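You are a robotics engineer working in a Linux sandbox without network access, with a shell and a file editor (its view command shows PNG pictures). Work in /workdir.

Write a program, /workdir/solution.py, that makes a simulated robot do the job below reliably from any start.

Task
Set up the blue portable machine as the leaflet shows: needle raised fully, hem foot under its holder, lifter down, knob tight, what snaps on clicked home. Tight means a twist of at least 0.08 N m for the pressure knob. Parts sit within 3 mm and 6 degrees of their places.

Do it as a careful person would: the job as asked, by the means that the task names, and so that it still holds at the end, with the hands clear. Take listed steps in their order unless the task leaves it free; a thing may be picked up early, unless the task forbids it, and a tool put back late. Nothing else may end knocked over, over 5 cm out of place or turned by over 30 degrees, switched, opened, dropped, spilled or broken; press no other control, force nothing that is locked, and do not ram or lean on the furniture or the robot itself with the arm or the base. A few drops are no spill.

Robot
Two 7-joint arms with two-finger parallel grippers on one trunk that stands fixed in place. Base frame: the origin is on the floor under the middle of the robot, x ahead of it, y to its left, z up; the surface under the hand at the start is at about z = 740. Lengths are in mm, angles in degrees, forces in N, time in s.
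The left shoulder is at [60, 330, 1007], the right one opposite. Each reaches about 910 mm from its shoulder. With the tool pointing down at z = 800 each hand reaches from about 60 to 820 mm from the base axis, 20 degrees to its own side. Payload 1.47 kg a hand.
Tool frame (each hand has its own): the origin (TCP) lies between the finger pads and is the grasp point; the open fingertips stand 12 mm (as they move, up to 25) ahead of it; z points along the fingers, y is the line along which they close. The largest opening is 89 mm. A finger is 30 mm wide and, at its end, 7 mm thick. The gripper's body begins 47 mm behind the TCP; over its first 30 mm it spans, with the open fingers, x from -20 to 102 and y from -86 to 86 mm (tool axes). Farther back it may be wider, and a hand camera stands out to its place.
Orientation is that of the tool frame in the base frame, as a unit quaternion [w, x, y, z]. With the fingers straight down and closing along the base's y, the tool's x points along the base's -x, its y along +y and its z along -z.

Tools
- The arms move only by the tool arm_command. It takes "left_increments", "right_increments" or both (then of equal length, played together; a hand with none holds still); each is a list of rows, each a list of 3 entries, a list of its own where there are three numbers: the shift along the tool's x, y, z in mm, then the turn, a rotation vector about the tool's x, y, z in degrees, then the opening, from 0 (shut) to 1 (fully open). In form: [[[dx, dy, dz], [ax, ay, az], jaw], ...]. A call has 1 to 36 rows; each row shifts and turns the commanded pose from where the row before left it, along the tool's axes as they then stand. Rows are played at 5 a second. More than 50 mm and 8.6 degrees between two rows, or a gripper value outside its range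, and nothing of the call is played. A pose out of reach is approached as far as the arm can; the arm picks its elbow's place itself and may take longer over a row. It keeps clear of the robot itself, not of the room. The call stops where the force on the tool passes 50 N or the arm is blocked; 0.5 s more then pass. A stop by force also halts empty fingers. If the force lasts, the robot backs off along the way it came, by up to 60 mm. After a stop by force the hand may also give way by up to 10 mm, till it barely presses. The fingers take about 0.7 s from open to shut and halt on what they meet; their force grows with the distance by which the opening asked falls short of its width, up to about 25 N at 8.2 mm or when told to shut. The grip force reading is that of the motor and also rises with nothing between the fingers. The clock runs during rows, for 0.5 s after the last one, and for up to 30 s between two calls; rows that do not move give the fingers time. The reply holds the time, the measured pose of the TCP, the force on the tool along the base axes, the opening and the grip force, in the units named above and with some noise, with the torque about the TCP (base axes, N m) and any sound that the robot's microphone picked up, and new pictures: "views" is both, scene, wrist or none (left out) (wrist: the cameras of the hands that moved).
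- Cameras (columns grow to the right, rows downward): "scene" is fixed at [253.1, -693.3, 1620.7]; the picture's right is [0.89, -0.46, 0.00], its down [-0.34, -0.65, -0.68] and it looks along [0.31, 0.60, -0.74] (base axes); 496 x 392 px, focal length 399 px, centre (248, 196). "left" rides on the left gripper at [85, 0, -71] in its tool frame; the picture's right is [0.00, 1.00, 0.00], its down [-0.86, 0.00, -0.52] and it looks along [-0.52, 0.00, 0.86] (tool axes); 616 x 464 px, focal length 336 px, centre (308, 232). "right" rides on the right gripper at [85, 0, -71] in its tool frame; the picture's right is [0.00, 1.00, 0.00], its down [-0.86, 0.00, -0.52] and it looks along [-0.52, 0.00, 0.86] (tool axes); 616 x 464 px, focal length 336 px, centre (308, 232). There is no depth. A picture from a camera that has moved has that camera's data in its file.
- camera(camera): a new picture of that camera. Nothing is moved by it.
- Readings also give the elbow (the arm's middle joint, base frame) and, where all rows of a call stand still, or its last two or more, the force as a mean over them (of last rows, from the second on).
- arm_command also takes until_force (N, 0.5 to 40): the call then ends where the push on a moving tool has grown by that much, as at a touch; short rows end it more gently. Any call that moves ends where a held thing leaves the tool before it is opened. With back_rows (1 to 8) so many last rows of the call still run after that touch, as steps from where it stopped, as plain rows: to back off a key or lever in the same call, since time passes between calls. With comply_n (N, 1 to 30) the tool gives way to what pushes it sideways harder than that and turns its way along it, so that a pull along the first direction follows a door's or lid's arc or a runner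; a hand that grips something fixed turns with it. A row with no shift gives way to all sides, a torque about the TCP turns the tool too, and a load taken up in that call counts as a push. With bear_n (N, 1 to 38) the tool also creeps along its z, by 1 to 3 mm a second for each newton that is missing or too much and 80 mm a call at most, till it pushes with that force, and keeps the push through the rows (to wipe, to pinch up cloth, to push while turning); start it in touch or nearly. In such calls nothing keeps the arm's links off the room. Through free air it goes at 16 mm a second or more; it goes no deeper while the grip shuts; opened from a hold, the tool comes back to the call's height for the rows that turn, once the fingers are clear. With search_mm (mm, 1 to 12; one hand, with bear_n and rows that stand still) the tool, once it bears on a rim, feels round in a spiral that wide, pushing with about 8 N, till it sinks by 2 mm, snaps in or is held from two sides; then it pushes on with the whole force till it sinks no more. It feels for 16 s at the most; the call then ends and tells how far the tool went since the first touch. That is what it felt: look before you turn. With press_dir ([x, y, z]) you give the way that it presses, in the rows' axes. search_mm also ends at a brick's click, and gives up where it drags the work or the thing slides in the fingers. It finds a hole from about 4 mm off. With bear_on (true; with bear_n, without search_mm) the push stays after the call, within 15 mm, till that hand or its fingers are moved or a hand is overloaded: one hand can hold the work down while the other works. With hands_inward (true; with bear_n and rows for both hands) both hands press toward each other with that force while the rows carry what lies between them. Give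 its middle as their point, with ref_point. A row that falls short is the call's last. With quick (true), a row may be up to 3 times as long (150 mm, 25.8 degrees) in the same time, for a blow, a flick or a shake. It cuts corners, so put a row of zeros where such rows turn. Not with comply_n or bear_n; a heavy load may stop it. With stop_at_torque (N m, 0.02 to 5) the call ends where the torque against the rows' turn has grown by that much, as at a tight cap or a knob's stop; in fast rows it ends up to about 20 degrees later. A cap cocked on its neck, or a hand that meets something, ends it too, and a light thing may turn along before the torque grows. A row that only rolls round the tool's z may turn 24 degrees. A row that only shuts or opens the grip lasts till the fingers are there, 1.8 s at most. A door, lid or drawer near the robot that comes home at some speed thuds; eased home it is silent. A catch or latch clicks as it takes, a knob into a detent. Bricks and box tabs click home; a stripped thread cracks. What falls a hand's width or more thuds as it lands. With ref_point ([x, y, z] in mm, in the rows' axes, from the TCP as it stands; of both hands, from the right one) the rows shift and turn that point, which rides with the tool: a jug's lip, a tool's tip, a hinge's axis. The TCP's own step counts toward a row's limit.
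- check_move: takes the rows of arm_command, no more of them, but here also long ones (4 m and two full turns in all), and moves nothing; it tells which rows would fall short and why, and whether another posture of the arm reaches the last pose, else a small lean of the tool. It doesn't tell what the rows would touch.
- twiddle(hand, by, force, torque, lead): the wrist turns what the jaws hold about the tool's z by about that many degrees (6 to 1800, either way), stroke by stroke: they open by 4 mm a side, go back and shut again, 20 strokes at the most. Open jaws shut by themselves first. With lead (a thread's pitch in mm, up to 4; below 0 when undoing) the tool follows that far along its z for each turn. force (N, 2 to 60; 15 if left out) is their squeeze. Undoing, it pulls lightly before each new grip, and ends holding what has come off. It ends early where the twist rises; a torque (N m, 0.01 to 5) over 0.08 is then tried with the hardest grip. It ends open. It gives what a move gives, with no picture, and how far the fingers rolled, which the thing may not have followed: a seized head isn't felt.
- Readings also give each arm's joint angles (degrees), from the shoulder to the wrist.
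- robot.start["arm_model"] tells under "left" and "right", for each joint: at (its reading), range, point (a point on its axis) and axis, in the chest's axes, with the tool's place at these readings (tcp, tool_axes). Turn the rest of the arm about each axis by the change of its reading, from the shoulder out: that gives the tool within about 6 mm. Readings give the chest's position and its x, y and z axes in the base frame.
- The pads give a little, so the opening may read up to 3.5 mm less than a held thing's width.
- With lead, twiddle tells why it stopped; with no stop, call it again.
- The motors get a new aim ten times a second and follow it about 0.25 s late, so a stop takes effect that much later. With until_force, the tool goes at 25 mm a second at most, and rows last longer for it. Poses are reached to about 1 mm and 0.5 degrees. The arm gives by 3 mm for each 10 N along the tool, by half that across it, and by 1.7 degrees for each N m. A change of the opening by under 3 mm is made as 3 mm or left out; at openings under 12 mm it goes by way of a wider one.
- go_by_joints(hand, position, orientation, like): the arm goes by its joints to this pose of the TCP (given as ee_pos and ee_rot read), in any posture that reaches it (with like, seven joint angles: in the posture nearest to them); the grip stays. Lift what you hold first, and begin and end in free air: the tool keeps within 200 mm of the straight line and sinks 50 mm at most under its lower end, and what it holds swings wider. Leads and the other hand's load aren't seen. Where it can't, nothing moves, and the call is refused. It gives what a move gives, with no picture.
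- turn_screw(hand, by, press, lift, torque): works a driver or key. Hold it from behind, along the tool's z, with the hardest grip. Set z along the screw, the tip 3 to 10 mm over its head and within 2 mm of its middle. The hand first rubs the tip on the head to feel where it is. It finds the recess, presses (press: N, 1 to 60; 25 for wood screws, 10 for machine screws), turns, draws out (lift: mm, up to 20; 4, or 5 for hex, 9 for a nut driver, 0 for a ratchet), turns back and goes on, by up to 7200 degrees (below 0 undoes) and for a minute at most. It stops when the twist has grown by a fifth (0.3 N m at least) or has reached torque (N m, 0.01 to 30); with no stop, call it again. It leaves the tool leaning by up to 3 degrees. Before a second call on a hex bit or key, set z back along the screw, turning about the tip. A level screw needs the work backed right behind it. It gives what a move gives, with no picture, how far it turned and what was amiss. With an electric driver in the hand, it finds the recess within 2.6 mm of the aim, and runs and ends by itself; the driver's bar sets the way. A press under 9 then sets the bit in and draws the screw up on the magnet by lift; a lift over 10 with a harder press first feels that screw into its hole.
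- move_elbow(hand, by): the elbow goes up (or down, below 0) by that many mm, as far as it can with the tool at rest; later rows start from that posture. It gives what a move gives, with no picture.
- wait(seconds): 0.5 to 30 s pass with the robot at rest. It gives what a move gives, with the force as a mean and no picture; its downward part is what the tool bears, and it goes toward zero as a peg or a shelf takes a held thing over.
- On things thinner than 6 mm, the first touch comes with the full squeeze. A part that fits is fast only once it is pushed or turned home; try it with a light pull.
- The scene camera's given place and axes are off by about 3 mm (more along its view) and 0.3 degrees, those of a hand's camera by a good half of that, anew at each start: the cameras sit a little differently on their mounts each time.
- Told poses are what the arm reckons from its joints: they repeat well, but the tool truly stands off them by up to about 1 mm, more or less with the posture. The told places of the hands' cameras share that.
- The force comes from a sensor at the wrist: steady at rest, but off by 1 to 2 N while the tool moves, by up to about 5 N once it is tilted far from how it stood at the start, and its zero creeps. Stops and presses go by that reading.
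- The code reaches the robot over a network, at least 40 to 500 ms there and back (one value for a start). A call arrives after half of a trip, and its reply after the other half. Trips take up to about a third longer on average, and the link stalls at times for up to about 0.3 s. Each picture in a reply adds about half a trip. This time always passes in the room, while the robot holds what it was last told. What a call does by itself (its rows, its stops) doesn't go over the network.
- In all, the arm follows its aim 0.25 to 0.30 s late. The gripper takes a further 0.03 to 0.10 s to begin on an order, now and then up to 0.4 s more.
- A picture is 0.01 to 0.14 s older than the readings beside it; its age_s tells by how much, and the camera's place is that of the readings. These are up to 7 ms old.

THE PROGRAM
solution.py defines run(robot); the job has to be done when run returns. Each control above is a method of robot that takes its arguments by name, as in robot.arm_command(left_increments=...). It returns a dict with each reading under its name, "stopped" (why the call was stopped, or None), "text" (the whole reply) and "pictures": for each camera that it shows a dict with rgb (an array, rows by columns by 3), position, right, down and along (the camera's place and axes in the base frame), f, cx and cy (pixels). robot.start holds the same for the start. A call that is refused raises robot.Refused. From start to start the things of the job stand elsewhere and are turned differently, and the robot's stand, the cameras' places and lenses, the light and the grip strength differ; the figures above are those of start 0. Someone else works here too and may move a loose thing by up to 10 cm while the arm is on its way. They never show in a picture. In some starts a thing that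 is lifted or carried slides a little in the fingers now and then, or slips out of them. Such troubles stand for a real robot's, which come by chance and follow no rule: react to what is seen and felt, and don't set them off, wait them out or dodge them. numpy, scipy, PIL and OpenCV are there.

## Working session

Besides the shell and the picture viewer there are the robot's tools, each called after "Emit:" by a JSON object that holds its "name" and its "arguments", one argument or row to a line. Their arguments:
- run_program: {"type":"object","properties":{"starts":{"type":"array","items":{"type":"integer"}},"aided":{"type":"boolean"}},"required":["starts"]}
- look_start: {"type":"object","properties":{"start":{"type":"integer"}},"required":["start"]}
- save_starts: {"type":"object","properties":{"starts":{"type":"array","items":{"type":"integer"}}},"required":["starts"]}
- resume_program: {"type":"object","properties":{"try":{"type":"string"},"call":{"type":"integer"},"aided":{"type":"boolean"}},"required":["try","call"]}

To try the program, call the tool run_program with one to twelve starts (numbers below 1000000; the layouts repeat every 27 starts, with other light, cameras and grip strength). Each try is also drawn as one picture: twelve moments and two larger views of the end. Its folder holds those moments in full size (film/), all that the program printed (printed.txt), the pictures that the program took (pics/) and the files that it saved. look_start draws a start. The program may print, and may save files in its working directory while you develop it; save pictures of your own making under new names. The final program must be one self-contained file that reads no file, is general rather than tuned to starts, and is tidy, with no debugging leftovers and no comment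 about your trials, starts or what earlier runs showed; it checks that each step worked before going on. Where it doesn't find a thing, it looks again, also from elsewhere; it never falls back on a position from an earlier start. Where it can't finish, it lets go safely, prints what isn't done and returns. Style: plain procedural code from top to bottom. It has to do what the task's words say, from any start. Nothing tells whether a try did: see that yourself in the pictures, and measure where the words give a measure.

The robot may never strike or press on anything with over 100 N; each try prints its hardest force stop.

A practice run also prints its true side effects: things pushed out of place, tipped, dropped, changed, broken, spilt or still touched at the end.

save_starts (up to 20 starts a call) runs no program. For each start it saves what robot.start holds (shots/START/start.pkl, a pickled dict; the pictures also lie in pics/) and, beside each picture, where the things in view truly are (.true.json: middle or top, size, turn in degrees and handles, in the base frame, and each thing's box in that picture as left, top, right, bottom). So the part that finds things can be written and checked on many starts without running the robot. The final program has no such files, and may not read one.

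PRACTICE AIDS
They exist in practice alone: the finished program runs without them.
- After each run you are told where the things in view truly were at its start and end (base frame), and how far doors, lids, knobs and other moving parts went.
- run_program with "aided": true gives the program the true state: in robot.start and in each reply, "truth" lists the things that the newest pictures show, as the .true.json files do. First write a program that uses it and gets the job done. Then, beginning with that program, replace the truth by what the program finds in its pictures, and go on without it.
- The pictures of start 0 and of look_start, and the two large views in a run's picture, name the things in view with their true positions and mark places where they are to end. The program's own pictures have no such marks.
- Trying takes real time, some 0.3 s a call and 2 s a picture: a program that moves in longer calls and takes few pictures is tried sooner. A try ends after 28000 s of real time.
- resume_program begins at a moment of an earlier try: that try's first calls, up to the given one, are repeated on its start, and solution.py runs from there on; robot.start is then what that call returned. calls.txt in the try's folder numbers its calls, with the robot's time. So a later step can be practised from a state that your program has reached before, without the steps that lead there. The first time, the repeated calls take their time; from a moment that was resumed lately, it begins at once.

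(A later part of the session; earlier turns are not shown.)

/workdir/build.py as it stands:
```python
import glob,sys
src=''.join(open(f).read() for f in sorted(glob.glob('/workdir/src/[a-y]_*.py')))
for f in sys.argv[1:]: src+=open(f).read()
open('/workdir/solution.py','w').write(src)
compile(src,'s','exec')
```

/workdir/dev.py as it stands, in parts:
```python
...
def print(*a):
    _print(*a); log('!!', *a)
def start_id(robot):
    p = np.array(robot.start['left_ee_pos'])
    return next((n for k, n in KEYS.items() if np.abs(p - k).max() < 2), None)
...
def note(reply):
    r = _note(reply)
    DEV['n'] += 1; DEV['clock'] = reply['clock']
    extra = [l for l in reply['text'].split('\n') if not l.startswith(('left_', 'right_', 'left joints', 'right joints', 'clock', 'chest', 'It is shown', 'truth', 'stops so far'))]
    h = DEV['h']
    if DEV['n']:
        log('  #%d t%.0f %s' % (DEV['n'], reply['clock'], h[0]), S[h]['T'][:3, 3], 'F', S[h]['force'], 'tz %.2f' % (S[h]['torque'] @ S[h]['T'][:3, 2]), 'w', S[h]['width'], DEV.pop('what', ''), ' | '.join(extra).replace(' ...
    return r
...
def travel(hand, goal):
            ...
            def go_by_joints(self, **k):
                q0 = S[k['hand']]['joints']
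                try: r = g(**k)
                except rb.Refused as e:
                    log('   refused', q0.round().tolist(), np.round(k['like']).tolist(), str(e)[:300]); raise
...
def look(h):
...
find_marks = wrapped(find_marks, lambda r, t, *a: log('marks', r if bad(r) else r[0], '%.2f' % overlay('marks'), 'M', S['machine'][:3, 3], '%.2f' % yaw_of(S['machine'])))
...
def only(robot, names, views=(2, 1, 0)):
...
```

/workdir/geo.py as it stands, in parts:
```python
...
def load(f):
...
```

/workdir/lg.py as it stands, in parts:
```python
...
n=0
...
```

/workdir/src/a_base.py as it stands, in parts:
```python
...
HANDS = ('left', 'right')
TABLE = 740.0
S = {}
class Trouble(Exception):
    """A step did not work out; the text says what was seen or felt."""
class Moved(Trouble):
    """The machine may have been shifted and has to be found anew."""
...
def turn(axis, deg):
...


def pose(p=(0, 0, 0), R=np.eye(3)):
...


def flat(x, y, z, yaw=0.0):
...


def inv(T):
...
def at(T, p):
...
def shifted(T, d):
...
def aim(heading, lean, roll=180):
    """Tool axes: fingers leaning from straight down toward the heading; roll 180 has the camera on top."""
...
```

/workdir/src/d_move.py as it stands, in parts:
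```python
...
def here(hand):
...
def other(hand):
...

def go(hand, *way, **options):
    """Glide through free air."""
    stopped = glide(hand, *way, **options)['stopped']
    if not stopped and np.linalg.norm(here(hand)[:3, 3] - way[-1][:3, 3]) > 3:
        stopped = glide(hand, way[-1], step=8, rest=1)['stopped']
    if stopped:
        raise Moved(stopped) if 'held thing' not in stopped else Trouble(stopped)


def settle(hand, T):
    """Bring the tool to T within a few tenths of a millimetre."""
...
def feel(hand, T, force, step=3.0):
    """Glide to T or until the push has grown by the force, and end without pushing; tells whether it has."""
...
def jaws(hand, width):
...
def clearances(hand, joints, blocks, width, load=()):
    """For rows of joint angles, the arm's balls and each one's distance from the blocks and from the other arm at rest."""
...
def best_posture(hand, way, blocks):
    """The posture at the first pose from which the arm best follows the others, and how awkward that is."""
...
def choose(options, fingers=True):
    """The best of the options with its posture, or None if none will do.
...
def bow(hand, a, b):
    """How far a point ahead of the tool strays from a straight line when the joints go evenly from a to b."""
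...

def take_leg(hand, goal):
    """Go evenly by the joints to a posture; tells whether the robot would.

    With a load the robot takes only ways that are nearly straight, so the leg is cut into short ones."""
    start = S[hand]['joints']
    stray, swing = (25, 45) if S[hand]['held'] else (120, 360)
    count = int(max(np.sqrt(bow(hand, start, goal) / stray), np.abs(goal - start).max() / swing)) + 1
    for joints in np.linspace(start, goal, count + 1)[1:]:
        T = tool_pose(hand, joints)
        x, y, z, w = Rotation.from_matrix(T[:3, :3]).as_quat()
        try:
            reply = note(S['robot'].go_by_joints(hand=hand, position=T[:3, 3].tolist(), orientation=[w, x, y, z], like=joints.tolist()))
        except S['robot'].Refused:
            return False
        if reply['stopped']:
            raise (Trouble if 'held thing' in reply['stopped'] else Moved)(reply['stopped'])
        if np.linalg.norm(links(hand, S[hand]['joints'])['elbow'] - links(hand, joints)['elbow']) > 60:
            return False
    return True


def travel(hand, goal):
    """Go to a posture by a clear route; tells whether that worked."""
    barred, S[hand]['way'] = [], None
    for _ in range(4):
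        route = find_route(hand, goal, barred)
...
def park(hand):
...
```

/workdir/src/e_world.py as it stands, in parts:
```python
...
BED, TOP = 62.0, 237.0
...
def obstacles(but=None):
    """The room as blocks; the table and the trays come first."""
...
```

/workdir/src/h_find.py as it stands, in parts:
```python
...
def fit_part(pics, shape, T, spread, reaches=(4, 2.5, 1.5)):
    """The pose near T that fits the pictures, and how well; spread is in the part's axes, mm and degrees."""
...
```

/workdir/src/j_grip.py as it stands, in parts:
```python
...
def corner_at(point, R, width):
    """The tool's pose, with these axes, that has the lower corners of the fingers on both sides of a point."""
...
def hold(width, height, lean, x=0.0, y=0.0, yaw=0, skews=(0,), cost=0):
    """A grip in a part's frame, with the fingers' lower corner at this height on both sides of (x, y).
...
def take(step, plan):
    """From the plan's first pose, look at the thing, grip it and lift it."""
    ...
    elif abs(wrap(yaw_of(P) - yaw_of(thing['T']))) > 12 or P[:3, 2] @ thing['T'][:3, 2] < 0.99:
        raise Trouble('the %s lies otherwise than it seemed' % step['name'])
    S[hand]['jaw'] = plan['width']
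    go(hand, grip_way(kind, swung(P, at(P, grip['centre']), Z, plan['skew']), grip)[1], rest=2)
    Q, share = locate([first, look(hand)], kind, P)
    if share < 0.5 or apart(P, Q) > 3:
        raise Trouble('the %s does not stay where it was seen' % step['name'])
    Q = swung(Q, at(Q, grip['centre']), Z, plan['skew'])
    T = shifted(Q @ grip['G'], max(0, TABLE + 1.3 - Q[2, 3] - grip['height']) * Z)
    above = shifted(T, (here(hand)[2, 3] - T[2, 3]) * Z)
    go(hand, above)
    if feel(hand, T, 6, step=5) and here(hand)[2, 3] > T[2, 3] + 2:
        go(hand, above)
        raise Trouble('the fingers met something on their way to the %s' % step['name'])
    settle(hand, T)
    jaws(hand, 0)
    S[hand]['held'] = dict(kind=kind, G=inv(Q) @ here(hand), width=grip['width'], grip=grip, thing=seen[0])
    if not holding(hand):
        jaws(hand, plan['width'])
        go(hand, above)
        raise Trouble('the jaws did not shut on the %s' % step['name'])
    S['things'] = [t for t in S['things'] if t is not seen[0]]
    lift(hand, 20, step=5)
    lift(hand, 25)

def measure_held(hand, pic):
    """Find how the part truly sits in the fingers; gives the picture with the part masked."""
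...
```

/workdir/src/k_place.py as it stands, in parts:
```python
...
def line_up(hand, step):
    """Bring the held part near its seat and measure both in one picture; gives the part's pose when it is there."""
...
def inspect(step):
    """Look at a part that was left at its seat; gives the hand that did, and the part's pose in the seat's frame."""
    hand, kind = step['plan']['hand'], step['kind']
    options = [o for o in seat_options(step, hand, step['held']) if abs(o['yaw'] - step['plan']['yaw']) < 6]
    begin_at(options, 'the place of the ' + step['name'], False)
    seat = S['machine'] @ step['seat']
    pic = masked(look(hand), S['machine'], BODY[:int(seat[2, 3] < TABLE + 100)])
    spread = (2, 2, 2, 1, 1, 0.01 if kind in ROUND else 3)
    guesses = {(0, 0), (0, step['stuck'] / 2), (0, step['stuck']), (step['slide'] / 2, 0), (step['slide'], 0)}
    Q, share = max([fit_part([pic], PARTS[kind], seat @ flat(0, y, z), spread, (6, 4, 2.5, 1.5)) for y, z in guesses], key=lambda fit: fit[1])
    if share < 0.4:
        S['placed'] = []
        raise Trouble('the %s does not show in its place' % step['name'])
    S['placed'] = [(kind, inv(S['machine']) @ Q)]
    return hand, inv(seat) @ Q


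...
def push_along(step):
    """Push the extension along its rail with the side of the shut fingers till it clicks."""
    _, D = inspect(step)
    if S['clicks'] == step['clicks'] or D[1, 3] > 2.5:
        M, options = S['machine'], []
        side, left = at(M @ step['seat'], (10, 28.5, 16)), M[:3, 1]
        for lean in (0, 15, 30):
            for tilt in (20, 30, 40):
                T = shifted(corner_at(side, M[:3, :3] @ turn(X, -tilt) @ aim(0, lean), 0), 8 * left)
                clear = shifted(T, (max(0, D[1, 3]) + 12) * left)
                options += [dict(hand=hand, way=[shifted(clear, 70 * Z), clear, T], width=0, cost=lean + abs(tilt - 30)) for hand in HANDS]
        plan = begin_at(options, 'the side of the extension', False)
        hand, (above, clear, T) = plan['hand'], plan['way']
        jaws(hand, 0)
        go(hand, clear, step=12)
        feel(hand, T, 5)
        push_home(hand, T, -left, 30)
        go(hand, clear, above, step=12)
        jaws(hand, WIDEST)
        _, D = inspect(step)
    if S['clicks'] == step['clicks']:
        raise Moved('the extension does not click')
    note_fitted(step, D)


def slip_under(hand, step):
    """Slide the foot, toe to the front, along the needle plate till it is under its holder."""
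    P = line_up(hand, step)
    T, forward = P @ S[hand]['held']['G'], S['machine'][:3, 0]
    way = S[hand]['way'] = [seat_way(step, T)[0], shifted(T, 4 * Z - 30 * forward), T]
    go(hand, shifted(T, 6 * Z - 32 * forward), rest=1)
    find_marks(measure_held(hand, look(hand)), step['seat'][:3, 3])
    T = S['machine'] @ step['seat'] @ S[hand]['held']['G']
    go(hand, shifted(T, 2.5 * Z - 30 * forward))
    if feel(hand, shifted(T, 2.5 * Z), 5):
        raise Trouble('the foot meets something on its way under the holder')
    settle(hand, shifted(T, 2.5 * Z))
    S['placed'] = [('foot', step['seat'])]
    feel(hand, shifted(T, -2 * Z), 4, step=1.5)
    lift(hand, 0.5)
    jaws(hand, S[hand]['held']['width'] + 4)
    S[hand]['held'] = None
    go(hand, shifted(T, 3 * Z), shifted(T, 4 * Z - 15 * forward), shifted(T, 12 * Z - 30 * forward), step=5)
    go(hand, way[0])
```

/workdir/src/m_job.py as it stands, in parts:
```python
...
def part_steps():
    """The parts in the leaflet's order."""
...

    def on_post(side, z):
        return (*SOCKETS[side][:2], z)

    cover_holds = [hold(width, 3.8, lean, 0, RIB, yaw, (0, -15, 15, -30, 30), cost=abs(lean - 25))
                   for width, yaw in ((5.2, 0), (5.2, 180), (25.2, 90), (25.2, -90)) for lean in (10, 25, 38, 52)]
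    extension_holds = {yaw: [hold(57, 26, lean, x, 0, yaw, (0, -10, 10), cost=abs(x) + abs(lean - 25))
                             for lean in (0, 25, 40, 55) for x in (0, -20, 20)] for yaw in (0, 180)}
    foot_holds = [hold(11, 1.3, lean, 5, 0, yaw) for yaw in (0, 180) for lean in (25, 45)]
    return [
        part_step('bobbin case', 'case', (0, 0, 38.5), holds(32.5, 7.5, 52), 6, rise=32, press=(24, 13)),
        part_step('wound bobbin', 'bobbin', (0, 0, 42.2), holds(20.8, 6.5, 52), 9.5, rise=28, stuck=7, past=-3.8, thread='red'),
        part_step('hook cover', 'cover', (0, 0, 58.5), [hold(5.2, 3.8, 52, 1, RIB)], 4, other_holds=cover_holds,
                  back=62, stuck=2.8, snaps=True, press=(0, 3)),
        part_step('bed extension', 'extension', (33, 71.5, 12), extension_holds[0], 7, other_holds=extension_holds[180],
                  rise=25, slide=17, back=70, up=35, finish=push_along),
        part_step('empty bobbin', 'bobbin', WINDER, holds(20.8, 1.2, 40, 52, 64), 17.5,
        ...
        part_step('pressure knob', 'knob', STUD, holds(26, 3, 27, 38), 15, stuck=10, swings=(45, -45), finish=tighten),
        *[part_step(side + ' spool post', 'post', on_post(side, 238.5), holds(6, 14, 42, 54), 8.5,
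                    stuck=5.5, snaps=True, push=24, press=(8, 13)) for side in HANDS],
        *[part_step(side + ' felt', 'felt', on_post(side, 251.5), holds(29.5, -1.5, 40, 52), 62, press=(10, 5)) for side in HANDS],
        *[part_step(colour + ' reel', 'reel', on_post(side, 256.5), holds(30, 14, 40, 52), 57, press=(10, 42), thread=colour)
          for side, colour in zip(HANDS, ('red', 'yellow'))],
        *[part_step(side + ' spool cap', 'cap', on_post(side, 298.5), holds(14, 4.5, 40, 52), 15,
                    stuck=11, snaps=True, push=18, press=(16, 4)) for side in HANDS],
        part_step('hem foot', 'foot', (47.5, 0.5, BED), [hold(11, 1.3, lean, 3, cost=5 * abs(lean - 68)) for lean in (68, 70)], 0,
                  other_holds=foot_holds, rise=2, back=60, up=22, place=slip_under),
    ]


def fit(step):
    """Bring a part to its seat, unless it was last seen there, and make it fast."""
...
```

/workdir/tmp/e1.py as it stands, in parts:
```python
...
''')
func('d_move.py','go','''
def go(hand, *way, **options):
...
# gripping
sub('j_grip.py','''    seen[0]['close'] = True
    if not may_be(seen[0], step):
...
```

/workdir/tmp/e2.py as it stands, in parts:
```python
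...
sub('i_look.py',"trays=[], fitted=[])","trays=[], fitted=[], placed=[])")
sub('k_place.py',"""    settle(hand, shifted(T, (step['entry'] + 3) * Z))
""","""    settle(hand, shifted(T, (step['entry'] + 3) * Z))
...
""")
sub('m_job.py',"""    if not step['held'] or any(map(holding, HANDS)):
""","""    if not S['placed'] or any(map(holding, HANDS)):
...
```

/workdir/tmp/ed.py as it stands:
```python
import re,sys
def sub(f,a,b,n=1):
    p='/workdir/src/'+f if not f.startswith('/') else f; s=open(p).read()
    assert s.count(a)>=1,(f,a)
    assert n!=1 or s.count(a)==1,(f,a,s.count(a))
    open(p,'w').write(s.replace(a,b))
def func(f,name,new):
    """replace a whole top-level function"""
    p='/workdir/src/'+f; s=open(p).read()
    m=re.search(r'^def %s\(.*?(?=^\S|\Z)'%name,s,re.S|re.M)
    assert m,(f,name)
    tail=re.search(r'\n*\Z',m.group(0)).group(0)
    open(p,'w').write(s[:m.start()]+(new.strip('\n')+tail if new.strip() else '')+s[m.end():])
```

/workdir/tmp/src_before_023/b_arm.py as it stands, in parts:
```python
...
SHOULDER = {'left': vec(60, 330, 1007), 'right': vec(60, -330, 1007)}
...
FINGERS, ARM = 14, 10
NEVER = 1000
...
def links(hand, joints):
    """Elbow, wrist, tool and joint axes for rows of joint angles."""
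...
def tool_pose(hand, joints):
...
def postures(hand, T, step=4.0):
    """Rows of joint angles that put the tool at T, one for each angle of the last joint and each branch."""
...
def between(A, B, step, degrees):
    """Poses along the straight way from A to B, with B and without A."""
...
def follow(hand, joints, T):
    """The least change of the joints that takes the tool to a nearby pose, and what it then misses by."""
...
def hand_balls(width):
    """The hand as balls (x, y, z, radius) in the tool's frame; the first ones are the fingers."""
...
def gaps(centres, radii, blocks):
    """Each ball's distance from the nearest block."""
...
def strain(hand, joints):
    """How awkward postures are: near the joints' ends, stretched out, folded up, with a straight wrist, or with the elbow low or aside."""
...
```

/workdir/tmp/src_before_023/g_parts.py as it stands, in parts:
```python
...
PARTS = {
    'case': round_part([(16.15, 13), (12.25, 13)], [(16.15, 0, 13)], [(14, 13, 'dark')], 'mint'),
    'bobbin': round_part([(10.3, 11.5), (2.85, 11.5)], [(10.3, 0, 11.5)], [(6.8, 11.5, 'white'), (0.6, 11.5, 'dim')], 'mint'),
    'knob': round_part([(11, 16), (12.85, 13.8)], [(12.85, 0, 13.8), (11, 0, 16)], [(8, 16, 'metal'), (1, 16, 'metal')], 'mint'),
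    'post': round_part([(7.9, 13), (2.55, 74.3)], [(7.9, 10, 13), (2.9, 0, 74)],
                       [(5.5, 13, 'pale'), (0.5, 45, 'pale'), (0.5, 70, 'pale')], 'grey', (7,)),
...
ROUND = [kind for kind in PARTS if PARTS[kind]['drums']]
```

```bash
cd /workdir; python3 lg.py 27.7 0 180 | grep -E "grip|locate|down"
```

```text
grip 1.5 1.3 10.8 corner [1. 0. 1.3] [-3. 4. 1.1]
locate foot [372.9 116.5 740. -0. 0. 60.9] 0.81 
grip 0.5 1.3 10.8 corner [0. 0.2 1.1] [-3.3 3.7 1.7]
locate foot [371.6 116.3 740. -0. 0. 59.2] 0.85 
grip -0.5 1.3 0 corner [-1.5 -0.1 1.5] [-3.3 4. 0.7]
locate foot [371.6 116.4 740. -0. 0. 59.4] 0.83 
grip -1.5 1.3 0 corner [-1.8 0.2 1.4] [-3. 3.9 0.8]
locate foot [372. 116.6 740. -0. 0. 59.1] 0.80 
grip -0.5 0.3 13.6 corner [-1.1 0. -0.3] [-3.1 3.7 1.3]
locate foot [372.9 116.9 740. -0. 0. 66.1] 0.83 
grip 0.5 2.5 0 corner [0.3 -0.4 2.7] [-3. 4.1 0.8]
locate foot [374. 118.1 740. -0. 0. 62.3] 0.35 
grip 1 3.5 0 corner [0.6 0.7 4.1] [-3.1 3.8 0.4]
locate foot [374.5 118.1 740. -0. 0. 64.7] 0.41 
grip 1 4.5 0 corner [0.6 -0.6 4.5] [-2.8 4. 0.7]
locate foot [374.8 117.9 740. -0. 0. 68.8] 0.51 
grip 10 1.3 11.2 corner [9.4 -0.5 1.4] [-2.7 4. 1.]
locate foot [374.2 117.4 740. -0. 0. 67.1] 0.81 
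grip 13 1.3 10.8 corner [12.3 -0.1 1.2] [-3.3 4. 1.8]
locate foot [374.1 117.6 740. -0. 0. 67.6] 0.76 
down [2.5 -0.6 2.8] [-3.1 4.1 0.4]
down [2.2 -0.5 1.9] [-3.3 4.3 0.7]
down [2.3 -0.3 0.8] [-3.2 4.1 0.7]
down [2.3 -0.3 0.8] [-3.4 3.8 0.8]
down [3.2 -0.6 -0.1] [-3. 4.2 1.3]
down [3.2 -0.8 -0.1] [-3.4 4.2 3.9]
down [3.2 -0.8 -0.1] [-3.6 4.1 3.8]
down [3.2 -0.8 -0.1] [-3.9 4.3 6.7]
```

```bash
cd /workdir; python3 - <<'EOF'
from dv import *
S.update(pickle.load(open('runs/023_start6/state_0166.pkl','rb')))
S['things']=[t for t in S['things'] if t['kind']!='extension']
step=part_steps()[3]; M=S['machine']; S['placed']=[('extension',step['seat']@flat(0,17,0))]
side, left = at(M @ step['seat'], (10, 28.5, 16)), M[:3, 1]
print([(t['kind'],at(inv(M),t['T'][:3,3]).round()) for t in S['things']])
for lean in (0,15,30):
  for tilt in (20,30,40):
    T = shifted(corner_at(side, M[:3, :3] @ turn(X, -tilt) @ aim(0, lean), 0), 8 * left)
    clear = shifted(T, 29 * left)
    way=[shifted(clear,70*Z),clear,T]
    b=hand_balls(0); bl=obstacles()
    g=np.array([[gaps(at(P,b[:,:3]),b[:,3],[k]) for k in bl] for P in way])
    i=np.unravel_index(g[:,:,FINGERS:].argmin(),g[:,:,FINGERS:].shape)
    print(lean,tilt,g[:,:,FINGERS:].min().round(),i,b[FINGERS+i[2]],at(inv(M),inv(bl[i[1]][0])[:3,3]),at(inv(M),T[:3,3]),T[:3,2],[best_posture(h,way,bl)[1].round() for h in HANDS])
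EOF
```

```text
[('bobbin', array([-88., 212.,   4.])), ('knob', array([ 26., 210.,   3.])), ('foot', array([-103.,  281.,   18.])), ('reel', array([ -33., -384.,    5.])), ('cap', array([ -91., -405.,    6.])), ('felt', array([-150., -431.,   10.])), ('felt', array([-147., -420.,   13.]))]Traceback (most recent call last):
  File "<stdin>", line 15, in <module>
AttributeError: 'float' object has no attribute 'round'
```

```bash
cd /workdir; cat > tmp/t.py <<'EOF'
from dv import *
S.update(pickle.load(open('runs/023_start6/state_0166.pkl','rb')))
S['things']=[t for t in S['things'] if t['kind']!='extension']
step=part_steps()[3]; M=S['machine']; S['placed']=[('extension',step['seat']@flat(0,17,0))]
side, left = at(M @ step['seat'], (10, 28.5, 16)), M[:3, 1]
for lean in (0,15,30):
  for tilt in (20,30,40):
    T = shifted(corner_at(side, M[:3, :3] @ turn(X, -tilt) @ aim(0, lean), 0), 8 * left)
    clear = shifted(T, 29 * left)
    way=[shifted(clear,70*Z),clear,T]
    b=hand_balls(0); bl=obstacles()
    g=np.array([[gaps(at(P,b[:,:3]),b[:,3],[k]) for k in bl] for P in way])
    i=np.unravel_index(g[:,:,FINGERS:].argmin(),g[:,:,FINGERS:].shape)
    print(lean,tilt,g[:,:,FINGERS:].min().round(),i,b[FINGERS+i[2]],at(inv(M),inv(bl[i[1]][0])[:3,3]),at(inv(M),T[:3,3]),T[:3,2],[np.round(best_posture(h,way,bl)[1]) for h in HANDS])
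EOF
PYTHONPATH=. python3 tmp/t.py
```

```text
Traceback (most recent call last):
  File "/workdir/tmp/t.py", line 1, in <module>
    from dv import *
  File "/workdir/dv.py", line 3, in <module>
    import numpy as np,cv2
ModuleNotFoundError: No module named 'cv2'
```

```bash
cd /workdir; python3 - < tmp/t.py
```

```text
0 20 -2.0 (np.int64(2), np.int64(36), np.int64(0)) [ -7.    10.   -17.72  11.  ] [33.  88.5 37. ] [ 58.   116.3   50.81] [ 0.   -0.34 -0.94] [np.float64(9.0), np.float64(inf)]
0 30 -3.0 (np.int64(2), np.int64(36), np.int64(2)) [  7.    10.   -17.72  11.  ] [33.  88.5 37. ] [ 58.   120.14  49.02] [ 0.   -0.5  -0.87] [np.float64(11.0), np.float64(inf)]
0 40 0.0 (np.int64(2), np.int64(36), np.int64(2)) [  7.    10.   -17.72  11.  ] [33.  88.5 37. ] [ 58.  123.6  46.6] [ 0.   -0.64 -0.77] [np.float64(13.0), np.float64(inf)]
15 20 -2.0 (np.int64(2), np.int64(36), np.int64(0)) [ -7.    10.   -17.72  11.  ] [33.  88.5 37. ] [ 51.21 117.35  53.68] [ 0.26 -0.33 -0.91] [np.float64(11.0), np.float64(inf)]
15 30 -2.0 (np.int64(2), np.int64(36), np.int64(0)) [ -7.    10.   -17.72  11.  ] [33.  88.5 37. ] [ 51.21 121.67  51.67] [ 0.26 -0.48 -0.84] [np.float64(15.0), np.float64(inf)]
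15 40 1.0 (np.int64(2), np.int64(36), np.int64(0)) [ -7.    10.   -17.72  11.  ] [33.  88.5 37. ] [ 51.21 125.57  48.94] [ 0.26 -0.62 -0.74] [np.float64(16.0), np.float64(inf)]
30 20 -4.0 (np.int64(2), np.int64(36), np.int64(0)) [ -7.    10.   -17.72  11.  ] [33.  88.5 37. ] [ 43.85 117.76  54.8 ] [ 0.5  -0.3  -0.81] [np.float64(31.0), np.float64(inf)]
30 30 -5.0 (np.int64(2), np.int64(36), np.int64(0)) [ -7.    10.   -17.72  11.  ] [33.  88.5 37. ] [ 43.85 122.26  52.7 ] [ 0.5  -0.43 -0.75] [np.float64(20.0), np.float64(inf)]
30 40 -1.0 (np.int64(2), np.int64(36), np.int64(0)) [ -7.    10.   -17.72  11.  ] [33.  88.5 37. ] [ 43.85 126.33  49.85] [ 0.5  -0.56 -0.66] [np.float64(28.0), np.float64(inf)]
```

```bash
cd /workdir; cat > tmp/e3.py <<'EOF'
import sys; sys.path.insert(0,'/workdir/tmp')
from ed import *
sub('k_place.py',"""                clear = shifted(T, (max(0, D[1, 3]) + 12) * left)
                options += [dict(hand=hand, way=[shifted(clear, 70 * Z), clear, T], width=0, cost=lean + abs(tilt - 30)) for hand in HANDS]
""","""                clear = shifted(T, (max(0, D[1, 3]) + 12) * left)
                options += [dict(hand=hand, way=[shifted(clear, 70 * Z), clear], T=T, width=0, cost=lean + abs(tilt - 30)) for hand in HANDS]
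""")
sub('k_place.py',"""        hand, (above, clear, T) = plan['hand'], plan['way']
""","""        hand, (above, clear), T = plan['hand'], plan['way'], plan['T']
""")
sub('k_place.py',"""    spread = (2, 2, 2, 1, 1, 0.01 if kind in ROUND else 3)
""","""    spread = (1, 1.5, 2, 1, 1, 0.01 if kind in ROUND else 3)
""")
sub('k_place.py',"""    Q, share = max([fit_part([pic], PARTS[kind], seat @ flat(0, y, z), spread, (6, 4, 2.5, 1.5)) for y, z in guesses], key=lambda fit: fit[1])
""","""    fits = [fit_part([pic], PARTS[kind], seat @ flat(0, y, z), spread, (6, 4, 2.5, 1.5)) for y, z in guesses]
    Q, share = max(fits, key=lambda fit: fit[1] - 0.02 * abs(fit[0][2, 3] - seat[2, 3]))
""")
sub('j_grip.py',"""    settle(hand, T)
    jaws(hand, 0)
""","""    if kind == 'foot' and feel(hand, shifted(T, -3 * Z), 3, step=1.5):
        T = shifted(T, (here(hand)[2, 3] + grip['height'] - T[2, 3]) * Z)
    settle(hand, T)
    jaws(hand, 0)
""")
sub('j_grip.py',"max(0, TABLE + 1.3 - Q[2, 3] - grip['height'])","max(0, TABLE + 1 - Q[2, 3] - grip['height'])")
func('k_place.py','slip_under','''
def slip_under(hand, step):
    """Slide the foot, toe to the front and heel a little raised, along the needle plate till it is under its holder."""
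    P = line_up(hand, step)
    forward = S['machine'][:3, 0]
    way = S[hand]['way'] = [here(hand), shifted(P @ S[hand]['held']['G'], 7 * Z - 32 * forward)]
    go(hand, way[1], rest=1)
    find_marks(measure_held(hand, look(hand)), step['seat'][:3, 3])
    T = S['machine'] @ step['seat'] @ pose(2.5 * Z, turn(Y, -5)) @ S[hand]['held']['G']
    go(hand, shifted(T, -12 * forward), step=8, rest=1)
    settle(hand, shifted(T, -12 * forward))
    feel(hand, T, 3, step=1.5)
    if (T[:3, 3] - here(hand)[:3, 3]) @ forward > 2:
        raise Trouble('the foot meets something on its way under the holder')
    S['placed'] = [('foot', step['seat'])]
    feel(hand, shifted(here(hand), -1.5 * Z), 3, step=1.5)
    jaws(hand, S[hand]['held']['width'] + 4)
    S[hand]['held'] = None
    go(hand, shifted(T, 2 * Z - 3 * forward), shifted(T, 3 * Z - 15 * forward), way[1], step=5)
    go(hand, way[0])
''')
sub('m_job.py',"[hold(11, 1.3, lean, 3, cost=5 * abs(lean - 68)) for lean in (68, 70)]","[hold(11, 1, lean, 2, cost=5 * abs(lean - 69)) for lean in (69, 67)]")
sub('m_job.py',"hold(11, 1.3, lean, 5, 0, yaw)","hold(11, 1, lean, 7, 0, yaw)")
sub('m_job.py',"(47.5, 0.5, BED)","(47, 0.5, BED)")
EOF
python3 tmp/e3.py; python3 lg.py 23.2 | sed -n '/=====/,$p' | grep -v "height" | cut -c1-150 | tail -48; python3 lg.py 23.13 | sed -n '/=====/,$p' | grep -E "=====|inspect|fitted|heard|height|pressed|OTHER|refus"
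```

```text
18 ===== fit empty bobbin call 18 t 28 cpu 10
21 begin_at the empty bobbin 1.1s ('right', 'cost 35', 'head 47 lean 40', [50, 29, -4, 127, -7, -16, 7])
24 notice 0.9s bobbin(569,203,742|0 1.00 red) bobbin(519,169,742|0 0.98 ) case(538,266,742|0 0.86) knob(621,217,743|0 0.56)
24 locate bobbin [519.3 169.4 744. -0. 0. 0.] 1.00 
27 locate bobbin [519.4 169.5 744. -0. 0. 0.] 0.99 
38 begin_at the place of the empty bobbin 0.2s ('right', 'cost 15', 'head 8 lean 40', [10, -12, -1, 135, -1, 17, 2])
40 held moved [0.1 -0.1 -0.1 0. -0. 0.] 0.88
40 marks [0.4 0.5 -0.6 0.1] 0.89 M [592.2 -14.1 739.4] 0.04
43 held moved [-0. -0. -0.1 -0. -0. 0.] 0.98
 #46 t72 r [637.9 -235.8 1009.6] F [-6.4 -1.2 19.5] tz -0.03 w 19.6 until_force=25 heard: snap
50 begin_at the place of the empty bobbin 0.1s ('right', 'cost 12', 'head 8 lean 40', [10, -12, -1, 135, -0, 17, 0])
52 inspect [0.1 0.2 1.6 -0. 0.1 0.] 1.00
52 fitted empty bobbin [0.1 0.2 1.6 -0. 0.1 0.] clicks 1
52 ===== fit pressure knob call 52 t 78 cpu 13
55 begin_at the pressure knob 0.3s ('right', 'cost 63', 'head 44 lean 26', [42, 44, 3, 86, -5, 23, 3])
58 notice 0.8s case(538,266,743|0 0.91) knob(621,217,743|0 0.66) bobbin(568,202,742|0 0.48 red)
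58 locate knob [621.7 217.5 744. 0. -0. -0.] 0.94 
61 locate knob [621.8 217.5 744. 0. -0. -0.] 0.94 
73 begin_at the place of the pressure knob 0.2s ('right', 'cost 13', 'head -16 lean 26', [38, 9, -10, 103, 3, 41, -2])
75 held moved [0.5 -0.2 -0.1 0. 0. 0.] 0.93
75 marks [0.1 -0.6 -0.4 -0.2] 0.85 M [592.3 -14.5 739.6] -0.17
78 held moved [-0. 0. -0.1 0. 0. 0.] 0.93
83 begin_at the place of the pressure knob 0.1s ('right', 'cost 11', 'head -16 lean 26', [37, 9, -9, 103, 3, 41, -1])
85 inspect [0.1 0.3 7.9 0.2 0.1 0.] 1.00
187  twist 0.100
188  twist 0.277
188  twist 0.277
193  twist 0.090
194  twist 0.326
194  twist 0.326
197 begin_at the place of the pressure knob 0.1s ('right', 'cost 17', 'head -16 lean 26', [31, 9, -2, 103, 1, 41, -1])
199 inspect [-0.3 0.1 1.7 0.1 0.1 -0.] 0.99
199 fitted pressure knob [-0.3 0.1 1.7 0.1 0.1 -0.] clicks 1
200 
14 ===== fit left spool post call 14 t 28 cpu 10
32  refused [14, 24, -29, 92, -128, -38, 118] [20, 19, -22, 99, -84, -19, 78] it found no way there; nothing moved
34  refused [19, 19, -21, 93, -91, -22, 85] [26, 14, -15, 103, -42, -3, 40] it found no way there; nothing moved
35  refused [26, 22, -31, 79, -112, -28, 113] [28, 17, -23, 90, -74, -13, 74] it found no way there; nothing moved
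36  refused [30, 26, -40, 66, -119, -36, 128] [30, 20, -29, 81, -79, -19, 85] it found no way there; nothing moved
36 travel refused
36  refused [30, 26, -40, 66, -119, -36, 128] [30, 21, -27, 79, -91, -15, 102] it found no way there; nothing moved
37  OTHER POSTURE [27, 34, -46, 46, -120, -47, 140] [28, 26, -31, 66, -92, -22, 110] [47, 45, -83, 62, -67, -43, 123]
51  height 12.4
52  height 5.5
54  height 0.9
59 inspect [-0.7 -0.4 2.2 -0.1 -0.4 0.] 1.00
 #63 t118 r [694.1 -34.3 1019.8] F [-6.4 -2.8 17.] tz -0.04 w 8.1 until_force=28 heard: snap
66 pressed 28
68 inspect [-0. -0.5 0.2 -0.3 -0.4 -0.] 0.91
68 fitted left spool post [-0. -0.5 0.2 -0.3 -0.4 -0.] clicks 1
68 ===== fit left felt call 68 t 124 cpu 13
87  refused [-25, 17, -0, 130, -100, -31, 56] [-12, 14, 3, 121, -68, -11, 38] it found no way there; nothing moved
88  refused [-21, 13, -4, 124, -113, -34, 73] [-9, 11, 1, 118, -76, -13, 49] it found no way there; nothing moved
89  refused [-18, 10, -6, 119, -123, -38, 87] [-7, 9, -1, 114, -83, -15, 58] it found no way there; nothing moved
91  refused [-5, 8, -2, 109, -92, -18, 69] [5, 7, 4, 107, -46, 5, 34] it found no way there; nothing moved
91 travel refused
91  refused [-5, 8, -2, 109, -92, -18, 69] [11, 9, 0, 104, -60, 10, 56] it found no way there; nothing moved
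92  refused [8, 10, -14, 93, -128, -23, 110] [15, 10, -9, 95, -94, -3, 87] it found no way there; nothing moved
93  refused [15, 11, -21, 82, -139, -30, 124] [19, 11, -13, 87, -102, -7, 97] it found no way there; nothing moved
94  refused [18, 15, -26, 70, -143, -38, 133] [21, 13, -17, 79, -105, -13, 103] it found no way there; nothing moved
94 travel refused
95  refused [21, 14, -22, 76, -102, -20, 91] [21, 12, -15, 84, -58, -0, 45] it found no way there; nothing moved
96  refused [30, 24, -42, 53, -118, -32, 122] [29, 20, -33, 64, -81, -14, 81] it found no way there; nothing moved
97  OTHER POSTURE [53, 5, -53, 67, -140, -29, 132] [46, 6, -41, 75, -98, -12, 88] [40, 6, -34, 75, -100, -12, 89]
98  refused [40, 6, -34, 75, -100, -12, 89] [38, 7, -29, 83, -56, 4, 45] it found no way there; nothing moved
100  OTHER POSTURE [43, -8, -24, 97, -41, 13, 19] [34, 1, -15, 98, -7, 25, -11] [46, 1, -27, 98, -7, 25, -11]
111  height 65.1
112  height -1.7
112  height -1.7
117 inspect [-0.8 -1. 0.5 -0.1 0.1 0.] 0.91
117 fitted left felt [-0.8 -1. 0.5 -0.1 0.1 0.] clicks 1
117 ===== fit red reel call 117 t 213 cpu 17
118  OTHER POSTURE [22, -9, -3, 113, 24, 41, -39] [4, -8, 2, 161, -3, -14, 3] [9, -8, -1, 161, 6, -14, -5]
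147  height 60.6
149  height -0
149  height -0
154 inspect [0.9 -0.4 1.9 0. 0.2 0.] 0.97
154 fitted red reel [0.9 -0.4 1.9 0. 0.2 0.] clicks 1
154 ===== fit left spool cap call 154 t 277 cpu 19
172  OTHER POSTURE [28, 0, -8, 140, 36, -4, -17] [34, -6, -11, 128, 17, 16, -8] [27, -5, -4, 128, 19, 16, -9]
184  height 18
186  height 1.4
 #187 t332 r [695.2 -35.8 1072.2] F [-1.8 -0.7 12.3] tz -0.03 w 14.7 until_force=18 heard: snap
188  height 0.1
193 inspect [0.1 -0.1 0.9 0.2 -0.6 -0.] 0.77
193 fitted left spool cap [0.1 -0.1 0.9 0.2 -0.6 -0.] clicks 2
```

```bash
cd /workdir; cat > tmp/e4.py <<'EOF'
import sys; sys.path.insert(0,'/workdir/tmp')
from ed import *
func('d_move.py','take_leg','''
def take_leg(hand, goal):
    """Go evenly by the joints to a posture; tells whether the arm got there.

    With a load the robot takes only ways that are nearly straight, so the leg is cut into short ones,
    and the tool is led along those that it will not take."""
    start = S[hand]['joints']
    stray, swing = (25, 45) if S[hand]['held'] else (120, 360)
    stops = np.linspace(start, goal, int(max(np.sqrt(bow(hand, start, goal) / stray), np.abs(goal - start).max() / swing)) + 2)
    for last, joints in zip(stops, stops[1:]):
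        T = tool_pose(hand, joints)
        x, y, z, w = Rotation.from_matrix(T[:3, :3]).as_quat()
        try:
            reply = note(S['robot'].go_by_joints(hand=hand, position=T[:3, 3].tolist(), orientation=[w, x, y, z], like=joints.tolist()))
            if reply['stopped']:
                raise upset(reply['stopped'])
        except S['robot'].Refused:
            if not S[hand]['held']:
                return False
            go(hand, *[tool_pose(hand, q) for q in np.linspace(last, joints, 4)[1:]], rest=1)
        arm, wanted = links(hand, S[hand]['joints']), links(hand, joints)
        if np.linalg.norm(arm['elbow'] - wanted['elbow']) > 90 or np.linalg.norm(arm['p'] - wanted['p']) > 10:
            return False
    return True
''')
sub('d_move.py',"""        raise Moved(stopped) if 'held thing' not in stopped else Trouble(stopped)
""","""        raise upset(stopped)
""")
sub('d_move.py','''def go(hand, *way, **options):''','''def upset(stopped):
    """The trouble that a stop in free air means."""
    return Trouble(stopped) if 'held thing' in stopped else Moved(stopped)


def go(hand, *way, **options):''')
func('d_move.py','best_posture','''
def way_strain(hand, joints, way, blocks):
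    """For rows of joint angles at the first pose of a way, how awkward its worst point is."""
    worst = 0
    for T in [way[0]] + [P for A, B in zip(way, way[1:]) for P in between(A, B, 50, 20)]:
        joints, miss = follow(hand, joints, T)
        gap = clearances(hand, joints, blocks, 0)[1][:, -ARM:].min(1)
        worst = np.maximum(worst, strain(hand, joints) + NEVER * ((miss > 1.5) | (gap < 0)) + 1.5 * np.maximum(0, 35 - gap))
    return worst


def best_posture(hand, way, blocks):
    """The posture at the first pose from which the arm best follows the others, and how awkward that is."""
    start = postures(hand, way[0])
    if not len(start):
        return None, np.inf
    cost = strain(hand, start) + 0.04 * np.abs(start - S[hand]['joints']).sum(1)
    cost += 0.15 * max(0, -way[-1][1, 3] * np.sign(SHOULDER[hand][1]))
    cost += 3 * np.maximum(0, 10 - clearances(hand, start, blocks, 0)[1][:, -ARM:].min(1))
    keep = np.argsort(cost)[:90:2]
    cost = 0.5 * cost[keep] + way_strain(hand, start[keep], way, blocks)
    return start[keep][cost.argmin()], cost.min()
''')
func('d_move.py','begin_at','''
def ready(plan):
    """Whether the tool is at the plan's first pose, in a posture that is about as good as the planned one."""
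    hand, way = plan['hand'], plan['way']
    now, planned = way_strain(hand, np.array([S[hand]['joints'], plan['joints']]), way, obstacles(plan.get('thing')))
    return np.all(np.abs(here(hand) - way[0]) < (0.05, 0.05, 0.05, 10)) and now < planned + 120


def begin_at(options, what, fingers=True):
    """Go to the first pose of the best option that the robot will go to, and give that option."""
    for _ in range(4):
        plan = choose(options, fingers)
        if plan is None:
            break
        hand, first = plan['hand'], plan['way'][0]
        park(other(hand))
        if not ready(plan):
            travel(hand, plan['joints'])
        if ready(plan):
            S[hand]['way'] = plan['way']
            return plan
        options = [o for o in options if o['hand'] != hand or np.any(np.abs(o['way'][0] - first) > (0.2, 0.2, 0.2, 30))]
    raise Trouble('no arm reaches ' + what)
''')
EOF
python3 tmp/e4.py; cat > x4.py <<'EOF'
TRIES = 2
def run(robot):
    n = start_id(robot)
    A = ['bobbin case', 'wound bobbin', 'hook cover', 'bed extension']
    B = ['raise_needle', 'hem foot', 'lower_lifter']
    C = ['empty bobbin', 'pressure knob']
    D = ['left spool post', 'left felt', 'red reel', 'left spool cap']
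    only(robot, *{6: (A, (2, 0)), 12: (A[3:], (2,)), 7: (B, (0,)), 15: (B, (0,)), 2: (A[3:], (2,)), 13: (D[:2], (1,))}[n])
EOF
python3 build.py dev.py x4.py
```

```text
(no output)
```

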